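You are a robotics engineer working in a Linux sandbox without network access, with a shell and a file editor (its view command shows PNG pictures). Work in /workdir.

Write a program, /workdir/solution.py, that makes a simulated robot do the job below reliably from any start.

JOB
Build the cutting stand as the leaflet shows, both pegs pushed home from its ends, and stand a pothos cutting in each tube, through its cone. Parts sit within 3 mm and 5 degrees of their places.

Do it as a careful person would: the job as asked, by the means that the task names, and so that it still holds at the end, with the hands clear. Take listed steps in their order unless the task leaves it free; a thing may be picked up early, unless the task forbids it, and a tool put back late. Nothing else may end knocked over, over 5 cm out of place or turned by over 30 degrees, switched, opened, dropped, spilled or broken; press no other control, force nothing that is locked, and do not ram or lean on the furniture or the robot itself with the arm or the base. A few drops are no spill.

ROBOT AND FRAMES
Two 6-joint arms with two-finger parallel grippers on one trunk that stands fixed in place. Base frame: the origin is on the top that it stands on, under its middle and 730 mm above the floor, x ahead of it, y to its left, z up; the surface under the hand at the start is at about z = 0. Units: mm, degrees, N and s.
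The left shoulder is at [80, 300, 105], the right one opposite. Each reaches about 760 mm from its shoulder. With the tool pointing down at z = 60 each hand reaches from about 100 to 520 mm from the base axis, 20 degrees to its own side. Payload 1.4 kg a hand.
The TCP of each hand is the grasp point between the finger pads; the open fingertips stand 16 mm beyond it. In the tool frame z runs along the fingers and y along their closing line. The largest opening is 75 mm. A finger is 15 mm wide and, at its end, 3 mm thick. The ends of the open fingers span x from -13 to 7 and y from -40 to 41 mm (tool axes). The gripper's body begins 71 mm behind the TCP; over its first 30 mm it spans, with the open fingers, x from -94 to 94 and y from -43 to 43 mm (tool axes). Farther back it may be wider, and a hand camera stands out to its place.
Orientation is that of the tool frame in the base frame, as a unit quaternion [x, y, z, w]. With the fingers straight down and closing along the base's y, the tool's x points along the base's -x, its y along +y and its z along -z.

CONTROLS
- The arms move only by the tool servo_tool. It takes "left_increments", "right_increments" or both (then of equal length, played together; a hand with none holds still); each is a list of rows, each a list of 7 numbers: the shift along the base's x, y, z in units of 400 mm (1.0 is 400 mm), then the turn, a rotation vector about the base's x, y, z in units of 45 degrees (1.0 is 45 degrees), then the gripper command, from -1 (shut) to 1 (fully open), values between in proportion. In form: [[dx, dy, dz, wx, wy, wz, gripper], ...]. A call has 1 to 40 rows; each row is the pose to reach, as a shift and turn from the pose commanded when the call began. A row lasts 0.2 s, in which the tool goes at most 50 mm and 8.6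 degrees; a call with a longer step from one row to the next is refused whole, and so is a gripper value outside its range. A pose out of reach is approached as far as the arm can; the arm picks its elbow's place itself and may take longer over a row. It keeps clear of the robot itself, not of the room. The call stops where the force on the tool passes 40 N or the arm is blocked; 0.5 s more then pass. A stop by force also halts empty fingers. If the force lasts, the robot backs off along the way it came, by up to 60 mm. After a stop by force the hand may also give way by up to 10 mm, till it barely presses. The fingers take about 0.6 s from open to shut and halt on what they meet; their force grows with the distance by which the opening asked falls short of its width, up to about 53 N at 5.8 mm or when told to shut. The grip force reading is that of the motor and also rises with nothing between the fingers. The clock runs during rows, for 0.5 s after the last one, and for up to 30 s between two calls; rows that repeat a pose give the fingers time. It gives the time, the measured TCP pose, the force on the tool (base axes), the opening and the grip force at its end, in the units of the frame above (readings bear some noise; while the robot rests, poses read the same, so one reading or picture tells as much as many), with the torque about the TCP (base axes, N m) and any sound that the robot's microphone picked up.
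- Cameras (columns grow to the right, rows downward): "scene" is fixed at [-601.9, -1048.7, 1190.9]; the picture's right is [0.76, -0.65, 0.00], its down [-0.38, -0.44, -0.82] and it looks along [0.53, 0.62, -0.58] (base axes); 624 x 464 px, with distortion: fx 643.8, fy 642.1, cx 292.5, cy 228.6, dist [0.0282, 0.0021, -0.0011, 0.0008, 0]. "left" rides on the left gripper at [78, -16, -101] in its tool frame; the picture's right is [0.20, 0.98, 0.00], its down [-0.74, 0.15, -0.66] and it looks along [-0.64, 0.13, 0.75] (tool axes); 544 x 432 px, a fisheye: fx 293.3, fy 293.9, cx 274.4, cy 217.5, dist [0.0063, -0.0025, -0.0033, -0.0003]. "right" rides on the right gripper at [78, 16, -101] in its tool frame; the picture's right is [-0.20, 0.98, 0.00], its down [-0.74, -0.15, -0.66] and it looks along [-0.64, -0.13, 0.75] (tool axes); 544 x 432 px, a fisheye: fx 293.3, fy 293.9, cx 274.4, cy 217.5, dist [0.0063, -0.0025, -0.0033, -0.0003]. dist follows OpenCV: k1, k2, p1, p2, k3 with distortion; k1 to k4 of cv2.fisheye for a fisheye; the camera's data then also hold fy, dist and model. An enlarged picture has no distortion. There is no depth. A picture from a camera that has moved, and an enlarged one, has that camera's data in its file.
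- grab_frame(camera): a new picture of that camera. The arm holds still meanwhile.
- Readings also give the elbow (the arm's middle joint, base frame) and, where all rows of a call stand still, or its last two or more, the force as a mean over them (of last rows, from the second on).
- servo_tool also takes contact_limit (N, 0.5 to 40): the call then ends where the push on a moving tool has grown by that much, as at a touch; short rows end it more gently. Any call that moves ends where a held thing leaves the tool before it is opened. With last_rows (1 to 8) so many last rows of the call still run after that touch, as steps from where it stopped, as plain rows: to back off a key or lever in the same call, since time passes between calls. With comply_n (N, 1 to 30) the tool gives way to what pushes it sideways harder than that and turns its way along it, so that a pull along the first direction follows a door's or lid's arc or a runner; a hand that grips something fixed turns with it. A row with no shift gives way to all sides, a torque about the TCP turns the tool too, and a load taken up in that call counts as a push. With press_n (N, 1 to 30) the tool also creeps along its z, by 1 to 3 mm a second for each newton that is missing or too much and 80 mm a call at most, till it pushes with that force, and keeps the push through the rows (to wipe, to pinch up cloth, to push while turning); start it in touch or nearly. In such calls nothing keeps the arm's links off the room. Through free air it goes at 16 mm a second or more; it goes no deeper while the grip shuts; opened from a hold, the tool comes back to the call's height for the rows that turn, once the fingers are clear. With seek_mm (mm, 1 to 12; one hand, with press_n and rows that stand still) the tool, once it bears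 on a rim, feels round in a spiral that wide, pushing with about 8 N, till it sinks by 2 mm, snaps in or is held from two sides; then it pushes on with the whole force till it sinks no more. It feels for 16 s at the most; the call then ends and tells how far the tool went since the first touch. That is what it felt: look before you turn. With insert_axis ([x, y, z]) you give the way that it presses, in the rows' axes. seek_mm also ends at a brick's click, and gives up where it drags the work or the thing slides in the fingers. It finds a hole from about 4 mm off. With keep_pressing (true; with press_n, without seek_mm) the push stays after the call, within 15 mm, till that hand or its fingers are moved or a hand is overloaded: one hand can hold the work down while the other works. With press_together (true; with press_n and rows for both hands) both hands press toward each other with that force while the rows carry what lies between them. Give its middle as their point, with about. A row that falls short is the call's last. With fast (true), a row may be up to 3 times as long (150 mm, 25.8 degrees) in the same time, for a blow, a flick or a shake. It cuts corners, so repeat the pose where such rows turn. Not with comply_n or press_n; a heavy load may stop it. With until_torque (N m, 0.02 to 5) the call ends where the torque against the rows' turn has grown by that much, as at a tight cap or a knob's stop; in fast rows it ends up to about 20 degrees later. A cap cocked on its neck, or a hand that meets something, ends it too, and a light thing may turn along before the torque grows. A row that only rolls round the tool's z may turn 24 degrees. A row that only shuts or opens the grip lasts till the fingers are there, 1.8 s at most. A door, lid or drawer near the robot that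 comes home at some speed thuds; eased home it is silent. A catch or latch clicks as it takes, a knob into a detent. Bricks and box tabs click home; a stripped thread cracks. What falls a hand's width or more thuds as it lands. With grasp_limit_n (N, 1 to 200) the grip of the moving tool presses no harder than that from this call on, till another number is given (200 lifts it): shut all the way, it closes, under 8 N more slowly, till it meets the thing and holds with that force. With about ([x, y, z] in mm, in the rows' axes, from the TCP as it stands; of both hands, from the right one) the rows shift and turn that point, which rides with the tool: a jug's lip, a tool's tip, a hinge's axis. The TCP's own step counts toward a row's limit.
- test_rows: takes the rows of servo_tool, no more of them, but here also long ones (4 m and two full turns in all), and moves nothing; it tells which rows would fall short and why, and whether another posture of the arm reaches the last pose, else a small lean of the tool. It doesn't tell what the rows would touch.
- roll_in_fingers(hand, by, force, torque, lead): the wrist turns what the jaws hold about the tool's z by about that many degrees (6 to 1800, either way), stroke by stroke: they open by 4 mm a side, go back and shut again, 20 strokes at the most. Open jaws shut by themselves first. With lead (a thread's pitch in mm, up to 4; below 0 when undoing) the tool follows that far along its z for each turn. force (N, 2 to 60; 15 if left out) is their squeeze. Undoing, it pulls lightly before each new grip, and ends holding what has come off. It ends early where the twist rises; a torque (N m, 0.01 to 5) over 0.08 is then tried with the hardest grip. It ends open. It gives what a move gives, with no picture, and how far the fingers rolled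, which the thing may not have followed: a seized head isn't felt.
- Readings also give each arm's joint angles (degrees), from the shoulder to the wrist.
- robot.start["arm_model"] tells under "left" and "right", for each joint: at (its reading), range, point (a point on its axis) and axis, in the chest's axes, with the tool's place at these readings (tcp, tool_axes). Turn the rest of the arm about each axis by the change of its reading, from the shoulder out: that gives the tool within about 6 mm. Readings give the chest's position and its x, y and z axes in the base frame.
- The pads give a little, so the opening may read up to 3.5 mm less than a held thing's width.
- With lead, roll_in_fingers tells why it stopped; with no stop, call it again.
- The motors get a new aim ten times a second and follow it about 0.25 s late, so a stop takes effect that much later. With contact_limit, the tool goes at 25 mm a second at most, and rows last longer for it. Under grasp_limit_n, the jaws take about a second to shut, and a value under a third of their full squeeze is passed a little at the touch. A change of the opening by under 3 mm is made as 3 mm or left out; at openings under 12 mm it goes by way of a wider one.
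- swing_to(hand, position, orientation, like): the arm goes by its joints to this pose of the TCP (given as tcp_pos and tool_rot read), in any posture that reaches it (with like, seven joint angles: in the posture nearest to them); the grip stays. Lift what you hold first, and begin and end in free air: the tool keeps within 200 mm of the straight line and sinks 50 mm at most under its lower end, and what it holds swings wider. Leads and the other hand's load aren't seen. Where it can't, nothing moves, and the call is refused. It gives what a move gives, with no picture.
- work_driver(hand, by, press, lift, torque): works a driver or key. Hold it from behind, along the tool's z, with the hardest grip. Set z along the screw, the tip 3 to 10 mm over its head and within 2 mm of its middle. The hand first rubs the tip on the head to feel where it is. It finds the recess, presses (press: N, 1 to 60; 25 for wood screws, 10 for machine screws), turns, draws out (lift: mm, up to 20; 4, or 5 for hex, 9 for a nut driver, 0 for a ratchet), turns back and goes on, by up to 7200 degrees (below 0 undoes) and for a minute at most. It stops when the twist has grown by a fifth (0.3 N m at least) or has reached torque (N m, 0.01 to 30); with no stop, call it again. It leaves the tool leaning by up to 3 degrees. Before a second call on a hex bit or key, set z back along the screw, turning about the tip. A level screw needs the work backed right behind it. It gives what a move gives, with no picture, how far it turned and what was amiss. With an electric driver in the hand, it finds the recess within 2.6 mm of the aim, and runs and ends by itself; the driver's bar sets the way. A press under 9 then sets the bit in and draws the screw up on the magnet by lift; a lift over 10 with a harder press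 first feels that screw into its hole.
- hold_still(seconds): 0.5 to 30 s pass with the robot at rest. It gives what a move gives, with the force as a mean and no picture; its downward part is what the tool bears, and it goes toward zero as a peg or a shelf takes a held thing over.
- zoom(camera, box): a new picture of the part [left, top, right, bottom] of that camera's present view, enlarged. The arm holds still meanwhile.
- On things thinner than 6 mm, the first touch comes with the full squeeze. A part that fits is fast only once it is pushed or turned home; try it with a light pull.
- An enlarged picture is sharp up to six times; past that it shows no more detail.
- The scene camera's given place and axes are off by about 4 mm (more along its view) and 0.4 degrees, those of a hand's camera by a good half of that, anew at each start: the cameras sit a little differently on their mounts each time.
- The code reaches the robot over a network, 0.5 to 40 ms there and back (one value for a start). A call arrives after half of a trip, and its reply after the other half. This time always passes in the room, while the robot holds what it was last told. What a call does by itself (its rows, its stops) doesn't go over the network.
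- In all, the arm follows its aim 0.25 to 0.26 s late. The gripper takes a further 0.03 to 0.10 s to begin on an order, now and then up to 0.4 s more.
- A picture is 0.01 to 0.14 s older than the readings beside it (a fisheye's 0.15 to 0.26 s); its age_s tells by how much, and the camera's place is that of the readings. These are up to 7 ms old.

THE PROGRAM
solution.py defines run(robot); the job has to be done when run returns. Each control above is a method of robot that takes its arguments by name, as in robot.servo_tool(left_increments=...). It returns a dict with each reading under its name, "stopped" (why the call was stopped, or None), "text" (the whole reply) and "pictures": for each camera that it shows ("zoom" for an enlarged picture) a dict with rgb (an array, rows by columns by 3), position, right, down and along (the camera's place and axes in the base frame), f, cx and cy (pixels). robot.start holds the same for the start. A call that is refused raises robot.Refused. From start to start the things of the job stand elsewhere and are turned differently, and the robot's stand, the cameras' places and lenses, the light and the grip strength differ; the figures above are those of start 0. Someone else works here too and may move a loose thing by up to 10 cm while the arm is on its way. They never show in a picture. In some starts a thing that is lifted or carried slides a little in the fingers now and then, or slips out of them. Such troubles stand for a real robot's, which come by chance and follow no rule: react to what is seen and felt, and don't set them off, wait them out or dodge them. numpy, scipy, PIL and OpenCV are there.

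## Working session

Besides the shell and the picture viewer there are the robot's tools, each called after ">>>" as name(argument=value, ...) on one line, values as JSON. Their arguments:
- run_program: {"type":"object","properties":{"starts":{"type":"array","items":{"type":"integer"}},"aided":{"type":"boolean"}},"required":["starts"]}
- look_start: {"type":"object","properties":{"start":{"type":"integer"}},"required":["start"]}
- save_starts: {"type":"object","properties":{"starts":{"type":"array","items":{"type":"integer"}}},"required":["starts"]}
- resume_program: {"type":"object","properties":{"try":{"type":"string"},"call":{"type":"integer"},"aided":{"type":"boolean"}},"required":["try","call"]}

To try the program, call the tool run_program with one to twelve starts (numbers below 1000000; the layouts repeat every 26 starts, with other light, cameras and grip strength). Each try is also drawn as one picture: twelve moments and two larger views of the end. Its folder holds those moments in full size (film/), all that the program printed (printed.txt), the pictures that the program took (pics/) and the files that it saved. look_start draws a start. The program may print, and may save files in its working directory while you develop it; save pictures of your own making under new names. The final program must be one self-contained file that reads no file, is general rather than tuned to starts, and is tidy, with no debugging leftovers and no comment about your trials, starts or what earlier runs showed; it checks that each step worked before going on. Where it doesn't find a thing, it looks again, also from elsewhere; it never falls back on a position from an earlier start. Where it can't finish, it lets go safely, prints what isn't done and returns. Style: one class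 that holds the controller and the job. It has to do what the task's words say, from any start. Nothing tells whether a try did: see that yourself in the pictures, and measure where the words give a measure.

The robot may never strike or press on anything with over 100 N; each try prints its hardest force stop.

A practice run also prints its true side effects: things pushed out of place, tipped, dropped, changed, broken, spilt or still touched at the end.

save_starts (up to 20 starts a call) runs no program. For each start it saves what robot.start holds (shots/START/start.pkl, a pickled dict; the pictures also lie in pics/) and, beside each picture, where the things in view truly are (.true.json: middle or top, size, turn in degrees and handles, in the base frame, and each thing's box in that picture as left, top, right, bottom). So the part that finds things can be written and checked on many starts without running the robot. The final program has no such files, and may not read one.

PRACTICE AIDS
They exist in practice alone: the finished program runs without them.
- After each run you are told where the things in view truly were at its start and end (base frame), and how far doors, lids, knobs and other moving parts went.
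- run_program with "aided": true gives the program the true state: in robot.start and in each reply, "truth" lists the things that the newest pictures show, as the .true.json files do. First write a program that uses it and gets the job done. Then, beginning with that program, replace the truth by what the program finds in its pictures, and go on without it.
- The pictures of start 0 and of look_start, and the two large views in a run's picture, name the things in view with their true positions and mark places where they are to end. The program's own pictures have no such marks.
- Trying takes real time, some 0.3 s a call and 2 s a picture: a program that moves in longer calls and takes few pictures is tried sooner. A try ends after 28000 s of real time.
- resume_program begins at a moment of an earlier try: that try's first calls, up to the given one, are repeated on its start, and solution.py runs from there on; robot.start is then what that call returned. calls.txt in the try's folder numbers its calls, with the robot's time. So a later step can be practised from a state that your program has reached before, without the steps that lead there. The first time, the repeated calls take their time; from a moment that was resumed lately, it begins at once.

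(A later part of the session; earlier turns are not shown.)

>>> run_program(starts=[234,235,236,237,238,239,240,241,242,243,244,245])

```text
start 234: the program ran to its end; ended at 2657 s after 1110 calls; force stops 0; side effects: none; picture: runs/038_start234/film.png
truly, at the start (base frame, mm): walnut base board middle [387.0, 103.0, 12.0], turned -91.0 degrees; walnut rail middle [271.0, 47.0, 8.0], turned -86.0 degrees; walnut upright middle [466.0, -173.0, 64.0], turned -93.0 degrees; locking peg middle [325.0, 622.0, 9.0], turned -31.0 degrees; walnut upright middle [463.0, -233.0, 64.0], turned -93.0 degrees; locking peg middle [163.0, -138.0, 9.0], turned -9.0 degrees; brass name plate middle [458.0, -308.0, 28.0], turned -93.0 degrees; glass tube middle [525.0, 515.0, 53.0], turned -152.0 degrees; ceramic cone middle [418.0, -428.0, 15.0], turned 131.0 degrees; pothos cutting middle [373.0, 608.0, 15.0], turned 110.0 degrees; glass tube middle [378.0, 390.0, 53.0], turned 134.0 degrees; ceramic cone middle [146.0, 23.0, 15.0], turned 122.0 degrees; pothos cutting middle [525.0, 642.0, 15.0], turned -130.0 degrees; glass tube middle [185.0, 305.0, 53.0], turned -123.0 degrees; ceramic cone middle [294.0, -330.0, 15.0], turned -31.0 degrees; pothos cutting middle [176.0, 461.0, 15.0], turned 21.0 degrees
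truly, at the end (base frame, mm): walnut base board middle [386.0, 103.0, 12.0], turned -91.0 degrees; walnut rail middle [385.0, 102.0, 94.0], turned -91.0 degrees; walnut upright middle [388.0, 274.0, 66.0], turned -91.0 degrees; locking peg middle [388.0, 280.0, 110.0], turned 89.0 degrees; walnut upright middle [382.0, -70.0, 66.0], turned -91.0 degrees; locking peg middle [382.0, -74.0, 110.0], turned -91.0 degrees; brass name plate middle [350.0, 103.0, 30.0], turned -91.0 degrees; glass tube middle [387.0, 210.0, 71.0], turned 163.0 degrees; ceramic cone middle [384.0, -5.0, 126.0], turned -168.0 degrees; pothos cutting middle [416.0, 139.0, 133.0], turned -90.0 degrees; glass tube middle [386.0, 138.0, 71.0], turned 88.0 degrees; ceramic cone middle [387.0, 210.0, 126.0], turned -178.0 degrees; pothos cutting middle [361.0, 223.0, 133.0], turned 64.0 degrees; ceramic cone middle [385.0, 67.0, 126.0], turned 29.0 degrees; pothos cutting middle [414.0, -1.0, 132.0], turned -82.0 degrees; glass tube middle [385.0, 67.0, 71.0], turned -75.0 degrees
peg: the left arm finds no free way
peg: the left arm finds no free way
peg: the left arm finds no free way
cutting: the cutting has turned too far between the fingers
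cutting: the fingers missed the cutting
The stand is built and the cuttings stand in it.

start 235: the program ran to its end; ended at 3438 s after 1375 calls; force stops 0; side effects: none; picture: runs/038_start235/film.png
truly, at the start (base frame, mm): walnut base board middle [443.0, 133.0, 12.0], turned -88.0 degrees; walnut rail middle [307.0, 146.0, 8.0], turned -96.0 degrees; walnut upright middle [627.0, -122.0, 64.0], turned -101.0 degrees; locking peg middle [223.0, 290.0, 9.0], turned -94.0 degrees; walnut upright middle [616.0, -181.0, 64.0], turned -101.0 degrees; locking peg middle [318.0, -121.0, 9.0], turned 163.0 degrees; brass name plate middle [602.0, -255.0, 28.0], turned -101.0 degrees; glass tube middle [522.0, 672.0, 53.0], turned 54.0 degrees; ceramic cone middle [351.0, -270.0, 15.0], turned -12.0 degrees; pothos cutting middle [351.0, 471.0, 15.0], turned -46.0 degrees; glass tube middle [176.0, 306.0, 53.0], turned 12.0 degrees; ceramic cone middle [468.0, -126.0, 15.0], turned -50.0 degrees; pothos cutting middle [692.0, 506.0, 15.0], turned 123.0 degrees; glass tube middle [318.0, 662.0, 53.0], turned 180.0 degrees; ceramic cone middle [408.0, -349.0, 15.0], turned 67.0 degrees; pothos cutting middle [445.0, 484.0, 15.0], turned -75.0 degrees
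truly, at the end (base frame, mm): walnut base board middle [441.0, 133.0, 12.0], turned -88.0 degrees; walnut rail middle [441.0, 133.0, 94.0], turned 92.0 degrees; walnut upright middle [435.0, 305.0, 66.0], turned -88.0 degrees; locking peg middle [436.0, 309.0, 110.0], turned 91.0 degrees; walnut upright middle [447.0, -39.0, 66.0], turned -88.0 degrees; locking peg middle [447.0, -43.0, 110.0], turned -88.0 degrees; brass name plate middle [406.0, 131.0, 30.0], turned -87.0 degrees; glass tube middle [438.0, 240.0, 71.0], turned -3.0 degrees; ceramic cone middle [442.0, 97.0, 126.0], turned 34.0 degrees; pothos cutting middle [468.0, 182.0, 133.0], turned -64.0 degrees; glass tube middle [444.0, 24.0, 71.0], turned -62.0 degrees; ceramic cone middle [441.0, 169.0, 126.0], turned -62.0 degrees; pothos cutting middle [406.0, 31.0, 129.0], turned 77.0 degrees; glass tube middle [441.0, 169.0, 71.0], turned 106.0 degrees; ceramic cone middle [371.0, 305.0, 16.0], turned -101.0 degrees; pothos cutting middle [425.0, 267.0, 135.0], turned 26.0 degrees
cutting: the stand is not where it was
cutting: the fingers missed the cutting
The stand is built and the cuttings stand in it.

start 236: the program ran to its end; ended at 2553 s after 1055 calls; force stops 0; side effects: none; picture: runs/038_start236/film.png
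truly, at the start (base frame, mm): walnut base board middle [382.0, -69.0, 12.0], turned -90.0 degrees; walnut rail middle [265.0, -60.0, 8.0], turned -88.0 degrees; walnut upright middle [511.0, -326.0, 64.0], turned -90.0 degrees; locking peg middle [422.0, 408.0, 9.0], turned -97.0 degrees; walnut upright middle [511.0, -386.0, 64.0], turned -90.0 degrees; locking peg middle [224.0, -429.0, 9.0], turned -36.0 degrees; brass name plate middle [512.0, -461.0, 28.0], turned -90.0 degrees; glass tube middle [459.0, 534.0, 53.0], turned 52.0 degrees; ceramic cone middle [495.0, -248.0, 15.0], turned -63.0 degrees; pothos cutting middle [600.0, 338.0, 27.0], turned 24.0 degrees; glass tube middle [490.0, -25.0, 53.0], turned -75.0 degrees; ceramic cone middle [434.0, -450.0, 15.0], turned -68.0 degrees; pothos cutting middle [624.0, 342.0, 20.0], turned -49.0 degrees; glass tube middle [208.0, 177.0, 53.0], turned -63.0 degrees; ceramic cone middle [433.0, -348.0, 15.0], turned -131.0 degrees; pothos cutting middle [240.0, 328.0, 15.0], turned 142.0 degrees
truly, at the end (base frame, mm): walnut base board middle [381.0, -69.0, 12.0], turned -90.0 degrees; walnut rail middle [381.0, -69.0, 94.0], turned -90.0 degrees; walnut upright middle [381.0, 104.0, 66.0], turned -90.0 degrees; locking peg middle [381.0, 108.0, 110.0], turned 91.0 degrees; walnut upright middle [381.0, -240.0, 66.0], turned -90.0 degrees; locking peg middle [380.0, -246.0, 110.0], turned -91.0 degrees; brass name plate middle [346.0, -68.0, 30.0], turned -90.0 degrees; glass tube middle [381.0, 40.0, 71.0], turned -24.0 degrees; ceramic cone middle [381.0, 40.0, 126.0], turned -93.0 degrees; pothos cutting middle [350.0, -36.0, 133.0], turned 96.0 degrees; glass tube middle [381.0, -105.0, 71.0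], turned -76.0 degrees; ceramic cone middle [381.0, -176.0, 126.0], turned -39.0 degrees; pothos cutting middle [625.0, 339.0, 20.0], turned -50.0 degrees; ceramic cone middle [380.0, -105.0, 126.0], turned -117.0 degrees; pothos cutting middle [410.0, -169.0, 133.0], turned -79.0 degrees; glass tube middle [381.0, -176.0, 71.0], turned 163.0 degrees
cutting: the fingers missed the cutting
cutting: the fingers missed the cutting
cutting: the fingers missed the cutting
abort: ['the fingers missed the cutting', 'the fingers missed the cutting', 'the fingers missed the cutting', 'the fingers missed the cutting']

start 237: the program ran to its end; ended at 3027 s after 1229 calls; force stops 0; side effects: none; picture: runs/038_start237/film.png
truly, at the start (base frame, mm): walnut base board middle [425.0, -265.0, 12.0], turned -89.0 degrees; walnut rail middle [209.0, -411.0, 8.0], turned -100.0 degrees; walnut upright middle [489.0, -562.0, 64.0], turned -88.0 degrees; locking peg middle [259.0, 26.0, 9.0], turned -10.0 degrees; walnut upright middle [491.0, -622.0, 64.0], turned -88.0 degrees; locking peg middle [416.0, -638.0, 9.0], turned 59.0 degrees; brass name plate middle [494.0, -697.0, 28.0], turned -88.0 degrees; glass tube middle [124.0, -47.0, 53.0], turned 30.0 degrees; ceramic cone middle [352.0, -555.0, 15.0], turned -50.0 degrees; pothos cutting middle [192.0, 123.0, 20.0], turned 88.0 degrees; glass tube middle [420.0, 243.0, 53.0], turned 63.0 degrees; ceramic cone middle [676.0, -554.0, 15.0], turned 21.0 degrees; pothos cutting middle [417.0, 91.0, 15.0], turned 131.0 degrees; glass tube middle [187.0, -125.0, 53.0], turned 84.0 degrees; ceramic cone middle [329.0, -758.0, 15.0], turned -130.0 degrees; pothos cutting middle [284.0, -65.0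, 20.0], turned 162.0 degrees
truly, at the end (base frame, mm): walnut base board middle [425.0, -266.0, 12.0], turned -89.0 degrees; walnut rail middle [425.0, -266.0, 94.0], turned -89.0 degrees; walnut upright middle [422.0, -94.0, 66.0], turned -89.0 degrees; locking peg middle [422.0, -89.0, 110.0], turned 90.0 degrees; walnut upright middle [427.0, -438.0, 66.0], turned -89.0 degrees; locking peg middle [427.0, -443.0, 110.0], turned -89.0 degrees; brass name plate middle [389.0, -267.0, 30.0], turned -89.0 degrees; glass tube middle [424.0, -302.0, 71.0], turned -42.0 degrees; ceramic cone middle [423.0, -230.0, 126.0], turned -3.0 degrees; pothos cutting middle [453.0, -292.0, 133.0], turned -71.0 degrees; glass tube middle [424.0, -230.0, 71.0], turned 19.0 degrees; ceramic cone middle [424.0, -157.0, 126.0], turned 55.0 degrees; pothos cutting middle [401.0, -210.0, 133.0], turned 47.0 degrees; glass tube middle [426.0, -375.0, 71.0], turned 27.0 degrees; ceramic cone middle [425.0, -375.0, 126.0], turned -84.0 degrees; pothos cutting middle [396.0, -367.0, 133.0], turned 74.0 degrees
rail: the right arm finds no free way
rail: the right arm finds no free way
The stand is built and the cuttings stand in it.

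start 238: the program ran to its end; ended at 2632 s after 1067 calls; force stops 0; side effects: none; picture: runs/038_start238/film.png
truly, at the start (base frame, mm): walnut base board middle [413.0, -100.0, 12.0], turned -90.0 degrees; walnut rail middle [276.0, -134.0, 8.0], turned -90.0 degrees; walnut upright middle [546.0, -413.0, 64.0], turned -96.0 degrees; locking peg middle [184.0, 200.0, 9.0], turned -121.0 degrees; walnut upright middle [540.0, -472.0, 64.0], turned -96.0 degrees; locking peg middle [288.0, -529.0, 9.0], turned 47.0 degrees; brass name plate middle [532.0, -547.0, 28.0], turned -96.0 degrees; glass tube middle [541.0, 416.0, 53.0], turned -80.0 degrees; ceramic cone middle [357.0, -377.0, 15.0], turned 45.0 degrees; pothos cutting middle [354.0, 290.0, 15.0], turned -5.0 degrees; glass tube middle [360.0, 377.0, 53.0], turned -76.0 degrees; ceramic cone middle [439.0, -555.0, 15.0], turned 67.0 degrees; pothos cutting middle [403.0, 133.0, 2.0], turned 57.0 degrees; glass tube middle [191.0, 116.0, 53.0], turned 179.0 degrees; ceramic cone middle [199.0, -384.0, 15.0], turned 179.0 degrees; pothos cutting middle [211.0, 275.0, 15.0], turned 142.0 degrees
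truly, at the end (base frame, mm): walnut base board middle [413.0, -100.0, 12.0], turned -90.0 degrees; walnut rail middle [412.0, -100.0, 94.0], turned -90.0 degrees; walnut upright middle [413.0, 72.0, 66.0], turned -90.0 degrees; locking peg middle [413.0, 77.0, 110.0], turned 90.0 degrees; walnut upright middle [412.0, -272.0, 66.0], turned -90.0 degrees; locking peg middle [412.0, -277.0, 110.0], turned -90.0 degrees; brass name plate middle [378.0, -101.0, 30.0], turned -89.0 degrees; glass tube middle [413.0, 8.0, 71.0], turned -141.0 degrees; ceramic cone middle [412.0, 8.0, 126.0], turned 105.0 degrees; pothos cutting middle [441.0, -52.0, 133.0], turned -68.0 degrees; glass tube middle [413.0, -64.0, 71.0], turned -137.0 degrees; ceramic cone middle [413.0, -207.0, 126.0], turned 113.0 degrees; pothos cutting middle [429.0, -181.0, 133.0], turned -30.0 degrees; glass tube middle [413.0, -208.0, 71.0], turned 118.0 degrees; ceramic cone middle [414.0, -63.0, 126.0], turned -77.0 degrees; pothos cutting middle [441.0, -127.0, 133.0], turned -76.0 degrees
The stand is built and the cuttings stand in it.

start 239: the program ran to its end; ended at 2533 s after 1055 calls; force stops 0; side effects: none; picture: runs/038_start239/film.png
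truly, at the start (base frame, mm): walnut base board middle [394.0, -36.0, 12.0], turned -94.0 degrees; walnut rail middle [270.0, -42.0, 8.0], turned -87.0 degrees; walnut upright middle [478.0, -323.0, 64.0], turned -71.0 degrees; locking peg middle [225.0, 236.0, 9.0], turned 130.0 degrees; walnut upright middle [498.0, -380.0, 64.0], turned -71.0 degrees; locking peg middle [330.0, -302.0, 9.0], turned 175.0 degrees; brass name plate middle [522.0, -451.0, 28.0], turned -71.0 degrees; glass tube middle [693.0, 324.0, 53.0], turned -177.0 degrees; ceramic cone middle [217.0, -438.0, 15.0], turned -119.0 degrees; pothos cutting middle [576.0, 475.0, 15.0], turned 155.0 degrees; glass tube middle [151.0, 242.0, 53.0], turned -134.0 degrees; ceramic cone middle [246.0, -343.0, 15.0], turned 24.0 degrees; pothos cutting middle [430.0, 446.0, 15.0], turned -168.0 degrees; glass tube middle [585.0, 277.0, 53.0], turned -103.0 degrees; ceramic cone middle [380.0, -501.0, 15.0], turned 178.0 degrees; pothos cutting middle [394.0, 181.0, 14.0], turned 10.0 degrees
truly, at the end (base frame, mm): walnut base board middle [394.0, -36.0, 12.0], turned -94.0 degrees; walnut rail middle [394.0, -36.0, 94.0], turned -94.0 degrees; walnut upright middle [407.0, 135.0, 66.0], turned -94.0 degrees; locking peg middle [407.0, 140.0, 110.0], turned 86.0 degrees; walnut upright middle [381.0, -208.0, 66.0], turned -94.0 degrees; locking peg middle [381.0, -212.0, 110.0], turned -96.0 degrees; brass name plate middle [359.0, -34.0, 30.0], turned -94.0 degrees; glass tube middle [401.0, 71.0, 71.0], turned 150.0 degrees; ceramic cone middle [390.0, -73.0, 126.0], turned -4.0 degrees; pothos cutting middle [419.0, 18.0, 133.0], turned -48.0 degrees; glass tube middle [390.0, -72.0, 71.0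], turned 176.0 degrees; ceramic cone middle [401.0, 72.0, 126.0], turned 113.0 degrees; pothos cutting middle [375.0, 87.0, 132.0], turned 60.0 degrees; glass tube middle [396.0, 0.0, 71.0], turned -136.0 degrees; ceramic cone middle [386.0, -144.0, 126.0], turned -126.0 degrees; pothos cutting middle [414.0, -135.0, 133.0], turned -73.0 degrees
cutting: the fingers missed the cutting
The stand is built and the cuttings stand in it.

start 240: the program ran to its end; ended at 5404 s after 2546 calls; force stops 0; side effects: none; picture: runs/038_start240/film.png
truly, at the start (base frame, mm): walnut base board middle [413.0, 250.0, 12.0], turned -90.0 degrees; walnut rail middle [308.0, 319.0, 8.0], turned 85.0 degrees; walnut upright middle [506.0, -11.0, 64.0], turned -83.0 degrees; locking peg middle [495.0, 259.0, 9.0], turned -61.0 degrees; walnut upright middle [513.0, -70.0, 64.0], turned -83.0 degrees; locking peg middle [406.0, -270.0, 9.0], turned 65.0 degrees; brass name plate middle [523.0, -145.0, 28.0], turned -83.0 degrees; glass tube middle [500.0, 773.0, 53.0], turned -94.0 degrees; ceramic cone middle [165.0, 84.0, 15.0], turned 140.0 degrees; pothos cutting middle [155.0, 688.0, 15.0], turned -65.0 degrees; glass tube middle [702.0, 634.0, 53.0], turned 170.0 degrees; ceramic cone middle [305.0, -227.0, 15.0], turned -180.0 degrees; pothos cutting middle [145.0, 566.0, 15.0], turned -33.0 degrees; glass tube middle [617.0, 573.0, 53.0], turned -15.0 degrees; ceramic cone middle [686.0, -31.0, 15.0], turned 115.0 degrees; pothos cutting middle [316.0, 663.0, 15.0], turned -56.0 degrees
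truly, at the end (base frame, mm): walnut base board middle [412.0, 250.0, 12.0], turned -90.0 degrees; walnut rail middle [412.0, 250.0, 94.0], turned -90.0 degrees; walnut upright middle [412.0, 422.0, 66.0], turned -90.0 degrees; locking peg middle [413.0, 427.0, 110.0], turned 90.0 degrees; walnut upright middle [412.0, 78.0, 66.0], turned -90.0 degrees; locking peg middle [412.0, 74.0, 110.0], turned -91.0 degrees; brass name plate middle [377.0, 251.0, 30.0], turned -90.0 degrees; glass tube middle [411.0, 286.0, 71.0], turned -139.0 degrees; ceramic cone middle [165.0, 84.0, 15.0], turned 140.0 degrees; pothos cutting middle [155.0, 688.0, 15.0], turned -65.0 degrees; glass tube middle [702.0, 634.0, 53.0], turned 170.0 degrees; ceramic cone middle [305.0, -227.0, 15.0], turned -180.0 degrees; pothos cutting middle [145.0, 566.0, 15.0], turned -33.0 degrees; glass tube middle [413.0, 142.0, 71.0], turned -75.0 degrees; ceramic cone middle [686.0, -31.0, 15.0], turned 115.0 degrees; pothos cutting middle [316.0, 663.0, 15.0], turned -56.0 degrees
peg: the peg is not where it was
abort: time

start 241: the program ran to its end; ended at 3674 s after 1492 calls; force stops 0; side effects: none; picture: runs/038_start241/film.png
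truly, at the start (base frame, mm): walnut base board middle [413.0, 50.0, 12.0], turned -90.0 degrees; walnut rail middle [293.0, 110.0, 8.0], turned -91.0 degrees; walnut upright middle [526.0, -246.0, 64.0], turned -87.0 degrees; locking peg middle [168.0, 183.0, 9.0], turned -5.0 degrees; walnut upright middle [529.0, -306.0, 64.0], turned -87.0 degrees; locking peg middle [242.0, -165.0, 9.0], turned 87.0 degrees; brass name plate middle [532.0, -381.0, 28.0], turned -87.0 degrees; glass tube middle [325.0, 469.0, 53.0], turned 165.0 degrees; ceramic cone middle [311.0, -198.0, 15.0], turned -165.0 degrees; pothos cutting middle [297.0, 398.0, 2.0], turned 89.0 degrees; glass tube middle [585.0, 301.0, 53.0], turned -21.0 degrees; ceramic cone middle [180.0, -245.0, 15.0], turned -66.0 degrees; pothos cutting middle [411.0, 350.0, 14.0], turned -15.0 degrees; glass tube middle [208.0, 531.0, 53.0], turned 17.0 degrees; ceramic cone middle [708.0, -297.0, 15.0], turned -175.0 degrees; pothos cutting middle [529.0, 590.0, 15.0], turned 69.0 degrees
truly, at the end (base frame, mm): walnut base board middle [411.0, 49.0, 12.0], turned -90.0 degrees; walnut rail middle [412.0, 50.0, 94.0], turned -90.0 degrees; walnut upright middle [411.0, 222.0, 66.0], turned -90.0 degrees; locking peg middle [410.0, 226.0, 110.0], turned 90.0 degrees; walnut upright middle [412.0, -122.0, 66.0], turned -90.0 degrees; locking peg middle [412.0, -127.0, 110.0], turned -91.0 degrees; brass name plate middle [376.0, 50.0, 30.0], turned -90.0 degrees; glass tube middle [410.0, 86.0, 71.0], turned 106.0 degrees; ceramic cone middle [411.0, 85.0, 126.0], turned -134.0 degrees; pothos cutting middle [441.0, -65.0, 133.0], turned -102.0 degrees; glass tube middle [411.0, 14.0, 71.0], turned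 -60.0 degrees; ceramic cone middle [410.0, 15.0, 126.0], turned -2.0 degrees; pothos cutting middle [440.0, 88.0, 133.0], turned -85.0 degrees; glass tube middle [410.0, 157.0, 71.0], turned -62.0 degrees; ceramic cone middle [412.0, -59.0, 126.0], turned -130.0 degrees; pothos cutting middle [438.0, 165.0, 135.0], turned -76.0 degrees
plate: the plate slipped out of the right hand
plate: the plate slipped out of the right hand
cone: the cone cannot be seen in the hand
The stand is built and the cuttings stand in it.

start 242: the program ran to its end; ended at 2496 s after 1046 calls; force stops 0; side effects: none; picture: runs/038_start242/film.png
truly, at the start (base frame, mm): walnut base board middle [363.0, 0.0, 12.0], turned -90.0 degrees; walnut rail middle [161.0, 19.0, 8.0], turned -104.0 degrees; walnut upright middle [459.0, -259.0, 64.0], turned -93.0 degrees; locking peg middle [275.0, 10.0, 9.0], turned -118.0 degrees; walnut upright middle [456.0, -319.0, 64.0], turned -93.0 degrees; locking peg middle [235.0, -274.0, 9.0], turned 57.0 degrees; brass name plate middle [453.0, -394.0, 28.0], turned -93.0 degrees; glass tube middle [317.0, 465.0, 53.0], turned 9.0 degrees; ceramic cone middle [567.0, -370.0, 15.0], turned 83.0 degrees; pothos cutting middle [207.0, 555.0, 15.0], turned -56.0 degrees; glass tube middle [278.0, 112.0, 53.0], turned 36.0 degrees; ceramic cone middle [366.0, -408.0, 15.0], turned -26.0 degrees; pothos cutting middle [231.0, 352.0, 2.0], turned 46.0 degrees; glass tube middle [381.0, 382.0, 53.0], turned 147.0 degrees; ceramic cone middle [205.0, -372.0, 15.0], turned 177.0 degrees; pothos cutting middle [343.0, 242.0, 14.0], turned 20.0 degrees
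truly, at the end (base frame, mm): walnut base board middle [362.0, 0.0, 12.0], turned -90.0 degrees; walnut rail middle [363.0, 0.0, 94.0], turned -90.0 degrees; walnut upright middle [362.0, 172.0, 66.0], turned -90.0 degrees; locking peg middle [363.0, 177.0, 110.0], turned 90.0 degrees; walnut upright middle [362.0, -172.0, 66.0], turned -90.0 degrees; locking peg middle [363.0, -177.0, 110.0], turned -90.0 degrees; brass name plate middle [327.0, 0.0, 30.0], turned -90.0 degrees; glass tube middle [362.0, 109.0, 71.0], turned -48.0 degrees; ceramic cone middle [363.0, 35.0, 126.0], turned 130.0 degrees; pothos cutting middle [354.0, 64.0, 133.0], turned 17.0 degrees; glass tube middle [362.0, -109.0, 71.0], turned 9.0 degrees; ceramic cone middle [363.0, -109.0, 126.0], turned 21.0 degrees; pothos cutting middle [391.0, -117.0, 135.0], turned -107.0 degrees; glass tube middle [362.0, 36.0, 71.0], turned 88.0 degrees; ceramic cone middle [363.0, -36.0, 126.0], turned -166.0 degrees; pothos cutting middle [392.0, -27.0, 132.0], turned -71.0 degrees
cutting: the fingers missed the cutting
The stand is built and the cuttings stand in it.

start 243: the program ran to its end; ended at 2832 s after 1183 calls; force stops 0; side effects: none; picture: runs/038_start243/film.png
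truly, at the start (base frame, mm): walnut base board middle [408.0, -60.0, 12.0], turned -97.0 degrees; walnut rail middle [288.0, -50.0, 8.0], turned -90.0 degrees; walnut upright middle [515.0, -362.0, 64.0], turned -87.0 degrees; locking peg middle [499.0, 471.0, 9.0], turned 76.0 degrees; walnut upright middle [518.0, -422.0, 64.0], turned -87.0 degrees; locking peg middle [452.0, -335.0, 9.0], turned -79.0 degrees; brass name plate middle [521.0, -497.0, 28.0], turned -87.0 degrees; glass tube middle [412.0, 221.0, 53.0], turned -107.0 degrees; ceramic cone middle [181.0, -79.0, 15.0], turned -18.0 degrees; pothos cutting middle [637.0, 229.0, 4.0], turned 169.0 degrees; glass tube middle [346.0, 220.0, 53.0], turned -169.0 degrees; ceramic cone middle [414.0, -537.0, 15.0], turned -18.0 degrees; pothos cutting middle [625.0, 362.0, 15.0], turned 99.0 degrees; glass tube middle [428.0, 341.0, 53.0], turned 176.0 degrees; ceramic cone middle [155.0, -224.0, 15.0], turned 55.0 degrees; pothos cutting middle [324.0, 290.0, 15.0], turned 139.0 degrees
truly, at the end (base frame, mm): walnut base board middle [407.0, -60.0, 12.0], turned -97.0 degrees; walnut rail middle [407.0, -60.0, 94.0], turned -97.0 degrees; walnut upright middle [428.0, 111.0, 66.0], turned -97.0 degrees; locking peg middle [428.0, 115.0, 110.0], turned 82.0 degrees; walnut upright middle [386.0, -231.0, 66.0], turned -97.0 degrees; locking peg middle [385.0, -235.0, 110.0], turned -96.0 degrees; brass name plate middle [372.0, -55.0, 30.0], turned -97.0 degrees; glass tube middle [403.0, -96.0, 71.0], turned -145.0 degrees; ceramic cone middle [420.0, 48.0, 126.0], turned 14.0 degrees; pothos cutting middle [429.0, -110.0, 133.0], turned -117.0 degrees; glass tube middle [394.0, -167.0, 71.0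], turned 156.0 degrees; ceramic cone middle [402.0, -96.0, 126.0], turned 52.0 degrees; pothos cutting middle [436.0, -5.0, 132.0], turned -53.0 degrees; glass tube middle [411.0, -24.0, 71.0], turned 139.0 degrees; ceramic cone middle [411.0, -23.0, 126.0], turned 156.0 degrees; pothos cutting middle [431.0, 76.0, 132.0], turned -24.0 degrees
peg: the peg is not where it was
tube: the tube slipped out of the left hand
The stand is built and the cuttings stand in it.

start 244: the program ran to its end; ended at 4832 s after 2145 calls; force stops 0; side effects: none; picture: runs/038_start244/film.png
truly, at the start (base frame, mm): walnut base board middle [454.0, -156.0, 12.0], turned -94.0 degrees; walnut rail middle [310.0, -126.0, 8.0], turned -101.0 degrees; walnut upright middle [551.0, -428.0, 64.0], turned -58.0 degrees; locking peg middle [518.0, 385.0, 9.0], turned -126.0 degrees; walnut upright middle [583.0, -479.0, 64.0], turned -58.0 degrees; locking peg middle [467.0, -563.0, 9.0], turned 44.0 degrees; brass name plate middle [624.0, -542.0, 28.0], turned -58.0 degrees; glass tube middle [432.0, 86.0, 53.0], turned 79.0 degrees; ceramic cone middle [382.0, -493.0, 15.0], turned 58.0 degrees; pothos cutting middle [650.0, 245.0, 15.0], turned -37.0 degrees; glass tube middle [417.0, 298.0, 53.0], turned -115.0 degrees; ceramic cone middle [136.0, -171.0, 15.0], turned -66.0 degrees; pothos cutting middle [634.0, 317.0, 15.0], turned 151.0 degrees; glass tube middle [277.0, 397.0, 53.0], turned 67.0 degrees; ceramic cone middle [220.0, -492.0, 15.0], turned 91.0 degrees; pothos cutting middle [221.0, 176.0, 15.0], turned 60.0 degrees
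truly, at the end (base frame, mm): walnut base board middle [452.0, -157.0, 12.0], turned -94.0 degrees; walnut rail middle [452.0, -156.0, 94.0], turned -94.0 degrees; walnut upright middle [465.0, 15.0, 66.0], turned -94.0 degrees; locking peg middle [465.0, 20.0, 110.0], turned 86.0 degrees; walnut upright middle [439.0, -328.0, 66.0], turned -94.0 degrees; locking peg middle [439.0, -332.0, 110.0], turned -94.0 degrees; brass name plate middle [417.0, -154.0, 30.0], turned -95.0 degrees; glass tube middle [444.0, -264.0, 71.0], turned -1.0 degrees; ceramic cone middle [454.0, -121.0, 126.0], turned 173.0 degrees; pothos cutting middle [484.0, -115.0, 133.0], turned -80.0 degrees; glass tube middle [454.0, -120.0, 71.0], turned -161.0 degrees; ceramic cone middle [460.0, -48.0, 126.0], turned -20.0 degrees; pothos cutting middle [456.0, -19.0, 133.0], turned 7.0 degrees; glass tube middle [461.0, -49.0, 71.0], turned -18.0 degrees; ceramic cone middle [444.0, -264.0, 126.0], turned 146.0 degrees; pothos cutting middle [473.0, -256.0, 133.0], turned -75.0 degrees
cutting: the fingers missed the cutting
cutting: the cutting is not where it was
cutting: the cutting is not where it was
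cutting: the cutting cannot be found
cutting: the cutting cannot be found
cutting: the cutting slipped out of the right hand
cutting: the cutting cannot be found
abort: ['the fingers missed the cutting', 'the cutting is not where it was', 'the cutting is not where it was', 'the cutting cannot be found', 'the cutting cannot be found', 'the cutting slipped out of the right hand', 'the cutting cannot be found', 'the cutting cannot be found']

start 245: the program ran to its end; ended at 3254 s after 1331 calls; force stops 0; side effects: none; picture: runs/038_start245/film.png
truly, at the start (base frame, mm): walnut base board middle [389.0, -33.0, 12.0], turned -90.0 degrees; walnut rail middle [255.0, -2.0, 8.0], turned -96.0 degrees; walnut upright middle [502.0, -293.0, 64.0], turned -85.0 degrees; locking peg middle [310.0, 448.0, 9.0], turned -24.0 degrees; walnut upright middle [507.0, -353.0, 64.0], turned -85.0 degrees; locking peg middle [293.0, -336.0, 9.0], turned 77.0 degrees; brass name plate middle [513.0, -428.0, 28.0], turned -85.0 degrees; glass tube middle [200.0, 325.0, 53.0], turned -125.0 degrees; ceramic cone middle [397.0, -528.0, 15.0], turned -141.0 degrees; pothos cutting middle [599.0, 449.0, 15.0], turned 161.0 degrees; glass tube middle [361.0, 288.0, 53.0], turned -16.0 degrees; ceramic cone middle [684.0, -463.0, 15.0], turned 171.0 degrees; pothos cutting middle [629.0, 295.0, 15.0], turned 145.0 degrees; glass tube middle [223.0, 270.0, 53.0], turned 71.0 degrees; ceramic cone middle [86.0, -124.0, 15.0], turned 139.0 degrees; pothos cutting middle [531.0, 564.0, 15.0], turned -137.0 degrees
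truly, at the end (base frame, mm): walnut base board middle [388.0, -33.0, 12.0], turned -90.0 degrees; walnut rail middle [388.0, -33.0, 94.0], turned -90.0 degrees; walnut upright middle [389.0, 139.0, 66.0], turned -90.0 degrees; locking peg middle [389.0, 144.0, 110.0], turned 90.0 degrees; walnut upright middle [387.0, -205.0, 66.0], turned -91.0 degrees; locking peg middle [387.0, -210.0, 110.0], turned -91.0 degrees; brass name plate middle [353.0, -32.0, 30.0], turned -90.0 degrees; glass tube middle [388.0, 76.0, 71.0], turned 174.0 degrees; ceramic cone middle [388.0, -141.0, 126.0], turned -82.0 degrees; pothos cutting middle [373.0, 103.0, 132.0], turned 27.0 degrees; glass tube middle [388.0, 3.0, 71.0], turned -63.0 degrees; ceramic cone middle [388.0, -69.0, 126.0], turned -116.0 degrees; pothos cutting middle [358.0, -146.0, 133.0], turned 99.0 degrees; glass tube middle [388.0, -70.0, 71.0], turned 23.0 degrees; ceramic cone middle [388.0, 76.0, 126.0], turned -147.0 degrees; pothos cutting middle [393.0, 33.0, 133.0], turned -10.0 degrees
cutting: the fingers missed the cutting
cutting: the cutting has turned too far between the fingers
cutting: the cutting slipped out of the left hand
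The stand is built and the cuttings stand in it.
```

```bash
cd /workdir; grep -E "===|FAILED|REFUSED" runs/038_start235/log.txt | tail -n +18 | cut -c1-190
```

```text
[569 1499s] mount === tube17 SEATED host board (431.2,28.9,18.3 yaw -87.8 tilt 0.1)
[570 1501s] === take tube23 (124.3,461.1,0.1 yaw 0.0 tilt 0.0) left[0] cost 4.0 seat 36 tcp [  1.  -2. 102.] lean 30 a [ 56. -36. 136.  60. -23. -45.]
[603 1581s] mount === tube23 SEATED host board (428.7,100.1,18.0 yaw -87.8 tilt 0.1)
[604 1583s] === take tube22 (301.2,665.1,2.2 yaw 0.0 tilt 0.1) left[0] cost 3.5 seat -36 tcp [ -1.  -2. 102.] lean 30 a [56. 19. 90. 41. -2. -3.]
[635 1659s] mount === tube22 SEATED host board (426.0,173.4,18.0 yaw -87.7 tilt 0.0)
[636 1660s] === take tube16 (504.8,677.6,1.1 yaw -0.0 tilt 0.1) left[0] cost 4.5 seat -108 tcp [ -3.  -3. 101.] lean 50 a [39. 36. 74. 20. -5. -4.]
[666 1740s] mount === tube16 SEATED host board (422.9,244.3,18.1 yaw -87.9 tilt 0.0)
[667 1742s] === take cone13 (396.0,-345.9,0.0 yaw -0.0 tilt 0.0) right[0] cost 2.8 seat 108 tcp [ 0.  0. 26.] lean 30 a [ -9.   3. 127.  20.  -4.  -8.]
[698 1809s] mount === cone13 SEATED host board (430.6,29.4,110.9 yaw -87.7 tilt 0.0)
[699 1811s] === take cone11 (339.1,-267.2,0.1 yaw 0.0 tilt 0.0) right[0] cost 3.2 seat 36 tcp [ 0.  0. 26.] lean 40 a [  9. -17. 149.   9.   6.   7.]
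[732 1898s] mount === cone11 SEATED host board (427.9,100.0,110.7 yaw -87.7 tilt 0.1)
[733 1899s] === take cone12 (454.2,-121.9,0.2 yaw 0.0 tilt 0.0) right[0] cost 4.2 seat -36 tcp [ 0.  0. 26.] lean 50 a [ 15.  17. 119.   4. -33. -33.]
[765 1987s] mount === cone12 SEATED host board (425.4,173.0,111.0 yaw -87.8 tilt 0.1)
[766 1989s] === take cone10 (123.0,-86.6,0.1 yaw 0.0 tilt 0.0) left[0] cost 2.3 seat -108 tcp [ 0.  0. 26.] lean 30 a [-81.  13. 115.  22.  -3.  -6.]
[795 2067s] mount === cone10 SEATED host board (423.2,243.9,111.1 yaw -87.9 tilt 0.0)
[808 2087s] === take cutting21 (695.5,396.7,4.2 yaw 136.1 tilt 84.3) left[0] cost 7.2 seat 108 tcp [ -5.  12. 130.] lean 90 a [ 29.  65.  55.   4.  25. -68.]
[856 2294s] mount === cutting21 LOST host board (430.4,29.2,23.0 yaw 84.0 tilt 0.1)
[884 2381s] find_lost === board1 loose host None (426.9,136.2,0.4 yaw -87.8 tilt 0.1)
[921 2441s] find_lost === cutting21 loose host None (384.7,28.1,29.8 yaw -23.2 tilt 99.6)
[922 2448s] === take cutting21 (384.7,28.1,29.8 yaw -23.2 tilt 99.6) left[0] cost 8.2 RELAY (215.8,-94.8,5.0 yaw 168.9 tilt 90.0) tcp [ -8.  11. 130.] lean 90 a [ -54.   46.   63.   75.   -8
[949 2517s] set_down === cutting21 LOST host None (215.8,-94.8,5.0 yaw 168.9 tilt 90.0)
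[963 2537s] find_lost === cutting21 loose host None (209.8,-93.6,6.1 yaw 164.8 tilt 91.2)
[964 2539s] === take cutting21 (209.8,-93.6,6.1 yaw 164.8 tilt 91.2) right[0] cost 5.5 seat 108 tcp [-11.   8. 130.] lean 90 a [ 62.  39.  78.  65.  -0. -12.]
[1002 2645s] === TROUBLE the stand is not where it was ['g', 'mount', 'sight_seat']
[1013 2670s] set_down === cutting21 LOST host None (227.4,-178.8,5.4 yaw 74.8 tilt 90.0)
[1025 2692s] find_lost === board1 loose host None (426.6,136.5,0.3 yaw -87.9 tilt 0.1)
[1039 2717s] find_lost === cutting21 loose host None (226.4,-174.4,4.9 yaw 72.7 tilt 90.5)
[1053 2741s] === take cutting20 (538.2,545.2,2.7 yaw -163.1 tilt 78.3) left[0] cost 7.9 seat 36 tcp [ -3. -13. 142.] lean 90 a [12. 28. 96. 28. 13. 89.]
[1071 2773s] === TROUBLE the fingers missed the cutting ['take', 'take']
[1085 2790s] find_lost === cutting20 loose host None (547.6,547.7,2.7 yaw -166.6 tilt 77.0)
[1098 2808s] === take cutting19 (293.3,585.7,5.2 yaw -66.6 tilt 84.4) left[0] cost 4.8 seat -36 tcp [ -7.  -4. 132.] lean 75 a [ 23. -17. 153.  14.  -2. 102.]
[1148 2949s] mount === cutting19 LOST host board (425.0,172.8,22.7 yaw -71.1 tilt 0.1)
[1162 2973s] find_lost === cutting19 SEATED host board (415.7,177.3,20.3 yaw -56.4 tilt 6.1)
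[1175 2993s] === take cutting18 (445.0,604.6,4.6 yaw -56.2 tilt 84.5) left[0] cost 5.4 seat -108 tcp [-12.  -1. 149.] lean 60 a [ 30.   8. 121.  23.  -5. -42.]
[1201 3053s] go FAILED right [ 68.6  -3.6 144.  -64.3  17.1 105.2]
[1224 3114s] mount === cutting18 LOST host board (422.4,244.6,22.9 yaw 40.5 tilt 0.1)
[1238 3140s] find_lost === cutting18 SEATED host board (418.6,250.1,18.7 yaw 30.7 tilt 2.2)
[1239 3143s] === take cutting20 (547.6,547.7,2.7 yaw -166.6 tilt 77.0) left[0] cost 7.0 seat 36 tcp [ -2.  -4. 143.] lean 75 a [ 18.  44.  65.  56.   1. -80.]
[1290 3301s] mount === cutting20 LOST host board (427.7,100.8,23.3 yaw -36.0 tilt 0.1)
[1307 3336s] find_lost === cutting20 SEATED host board (420.5,101.6,18.8 yaw -33.7 tilt 3.9)
[1308 3340s] === take cutting21 (226.4,-174.4,4.9 yaw 72.7 tilt 90.5) right[0] cost 5.6 seat 108 tcp [-10.   9. 130.] lean 90 a [ 12.  21. 106.  54.  -0.  30.]
[1358 3455s] mount === cutting21 LOST host board (430.8,28.5,23.4 yaw 91.2 tilt 0.1)
[1374 3493s] find_lost === cutting21 SEATED host board (434.1,29.2,17.6 yaw 78.5 tilt 7.5)
[1375 3499s] === END [] sim 3438.3 cpu 273.200344989
```

```bash
cd /workdir; grep -E "===|FAILED|REFUSED" runs/038_start240/log.txt | tail -n +8 | cut -c1-170 | head -60
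```

```text
[391 980s] set_down === cutting22 LOST host None (212.4,-193.1,5.0 yaw 161.1 tilt 89.0)
[406 1004s] find_lost === cutting22 loose host None (204.6,-188.6,5.5 yaw 158.7 tilt 91.0)
[407 1006s] === take rail5 (303.2,317.7,0.1 yaw -95.2 tilt 0.1) left[0] cost 6.7 seat 0 tcp [ 2.  0. 20.] lean 12 a [-15.   3. 131.  49. -12.  80.]
[452 1154s] mount === rail5 SEATED host board (407.2,248.2,86.0 yaw -90.3 tilt 0.0)
[453 1158s] === take peg15 (398.6,-270.3,0.0 yaw -116.7 tilt 0.0) right[0] cost 8.1 RELAY (392.3,-237.5,0.0 yaw 83.4 tilt 0.0) tcp [-14.  -0.  18.] lean 0 a [ 13.  26.  9
[458 1170s] === TROUBLE the peg is not where it was ['take', 'take']
[503 1263s] find_lost === peg15 loose host None (369.8,-185.5,0.7 yaw -117.6 tilt 0.0)
[504 1270s] === take peg14 (489.2,256.7,0.1 yaw 119.0 tilt 0.0) left[0] cost 8.6 RELAY (255.0,362.5,0.0 yaw -147.4 tilt 0.0) tcp [-14.  -0.  21.] lean 0 a [-12.  49.  60.
[529 1327s] set_down === peg14 loose host None (254.0,362.4,-0.1 yaw -147.4 tilt 0.0)
[530 1328s] === take peg14 (254.0,362.4,-0.1 yaw -147.4 tilt 0.0) left[0] cost 5.4 seat -174 tcp [-10.  -0.  20.] lean 21 a [ 17. -17. 144.  34.  -6. -15.]
[560 1402s] mount === peg14 loose host board (408.2,434.5,101.2 yaw -90.8 tilt 0.3)
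[576 1435s] squeeze_home === peg14 SEATED host board (408.5,423.8,100.7 yaw -90.3 tilt 0.1)
[577 1438s] === take peg15 (369.8,-185.5,0.7 yaw -117.6 tilt 0.0) right[0] cost 9.1 RELAY (369.5,-307.4,0.0 yaw -69.2 tilt 0.0) tcp [-13.  -0.  21.] lean 7 a [ 24.  21. 1
[600 1481s] set_down === peg15 loose host None (368.9,-307.5,0.0 yaw -69.7 tilt 0.0)
[601 1482s] === take peg15 (368.9,-307.5,0.0 yaw -69.7 tilt 0.0) right[0] cost 6.1 seat 174 tcp [-18.   0.  17.] lean 28 a [  9.   8. 121.  45.  27.  77.]
[631 1561s] mount === peg15 loose host board (406.3,67.0,101.5 yaw 89.9 tilt 0.2)
[648 1599s] squeeze_home === peg15 SEATED host board (406.3,75.6,101.6 yaw 89.5 tilt 0.1)
[649 1605s] === take plate9 (514.6,-145.5,11.8 yaw -83.0 tilt 0.0) right[0] cost 8.1 RELAY (232.9,157.5,0.0 yaw -89.7 tilt 0.0) tcp [-0. -5. 33.] lean 32 a [20. 28. 91. 3
[671 1644s] set_down === plate9 loose host None (234.1,157.2,-0.4 yaw -89.7 tilt 0.8)
[672 1645s] === take plate9 (234.1,157.2,-0.4 yaw -89.7 tilt 0.8) left[0] cost 5.2 seat 0 tcp [-0. -8. 31.] lean 54 a [-68. -28. 158.  24. -49. -56.]
[703 1728s] mount === plate9 SEATED host board (372.4,249.4,14.1 yaw -90.2 tilt 0.1)
[704 1729s] === take tube17 (612.9,569.6,-0.7 yaw -0.0 tilt 0.1) left[0] cost 4.7 seat 108 tcp [ -3.  -2. 101.] lean 50 a [25. 45. 60. 25. -4. -3.]
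[738 1817s] mount === tube17 SEATED host board (406.4,140.8,17.8 yaw -90.5 tilt 0.1)
[739 1818s] === take tube16 (440.9,695.6,-0.2 yaw 0.0 tilt 0.1) left[0] cost 3.9 seat 36 tcp [ -2.  -2. 102.] lean 40 a [46. 36. 69. 35. -0.  1.]
[772 1895s] mount === tube16 SEATED host board (406.9,213.3,17.8 yaw -90.4 tilt 0.0)
[773 1896s] === take tube18 (497.8,769.5,-0.7 yaw 0.0 tilt 0.2) left[0] cost 5.1 seat -36 tcp [ -3.  -3. 100.] lean 60 a [47. 45. 68.  8.  1.  2.]
[807 1978s] mount === tube18 SEATED host board (408.1,285.2,18.0 yaw -90.5 tilt 0.0)
[989 2249s] === missing ['tube'] cpu 217.35056339
[1150 2501s] === missing ['tube'] cpu 243.587662136
[1338 2780s] === missing ['tube'] cpu 273.505025743
[1511 3040s] === missing ['tube'] cpu 306.120801659
[1698 3291s] === missing ['tube'] cpu 337.027143071
[1861 3507s] === missing ['tube'] cpu 363.884028601
[2055 3780s] === missing ['tube'] cpu 394.43188559
[2224 3998s] === missing ['tube'] cpu 423.671980576
[2384 4222s] === missing ['tube'] cpu 451.060777461
[2545 4477s] === missing ['tube'] cpu 476.111770475
```

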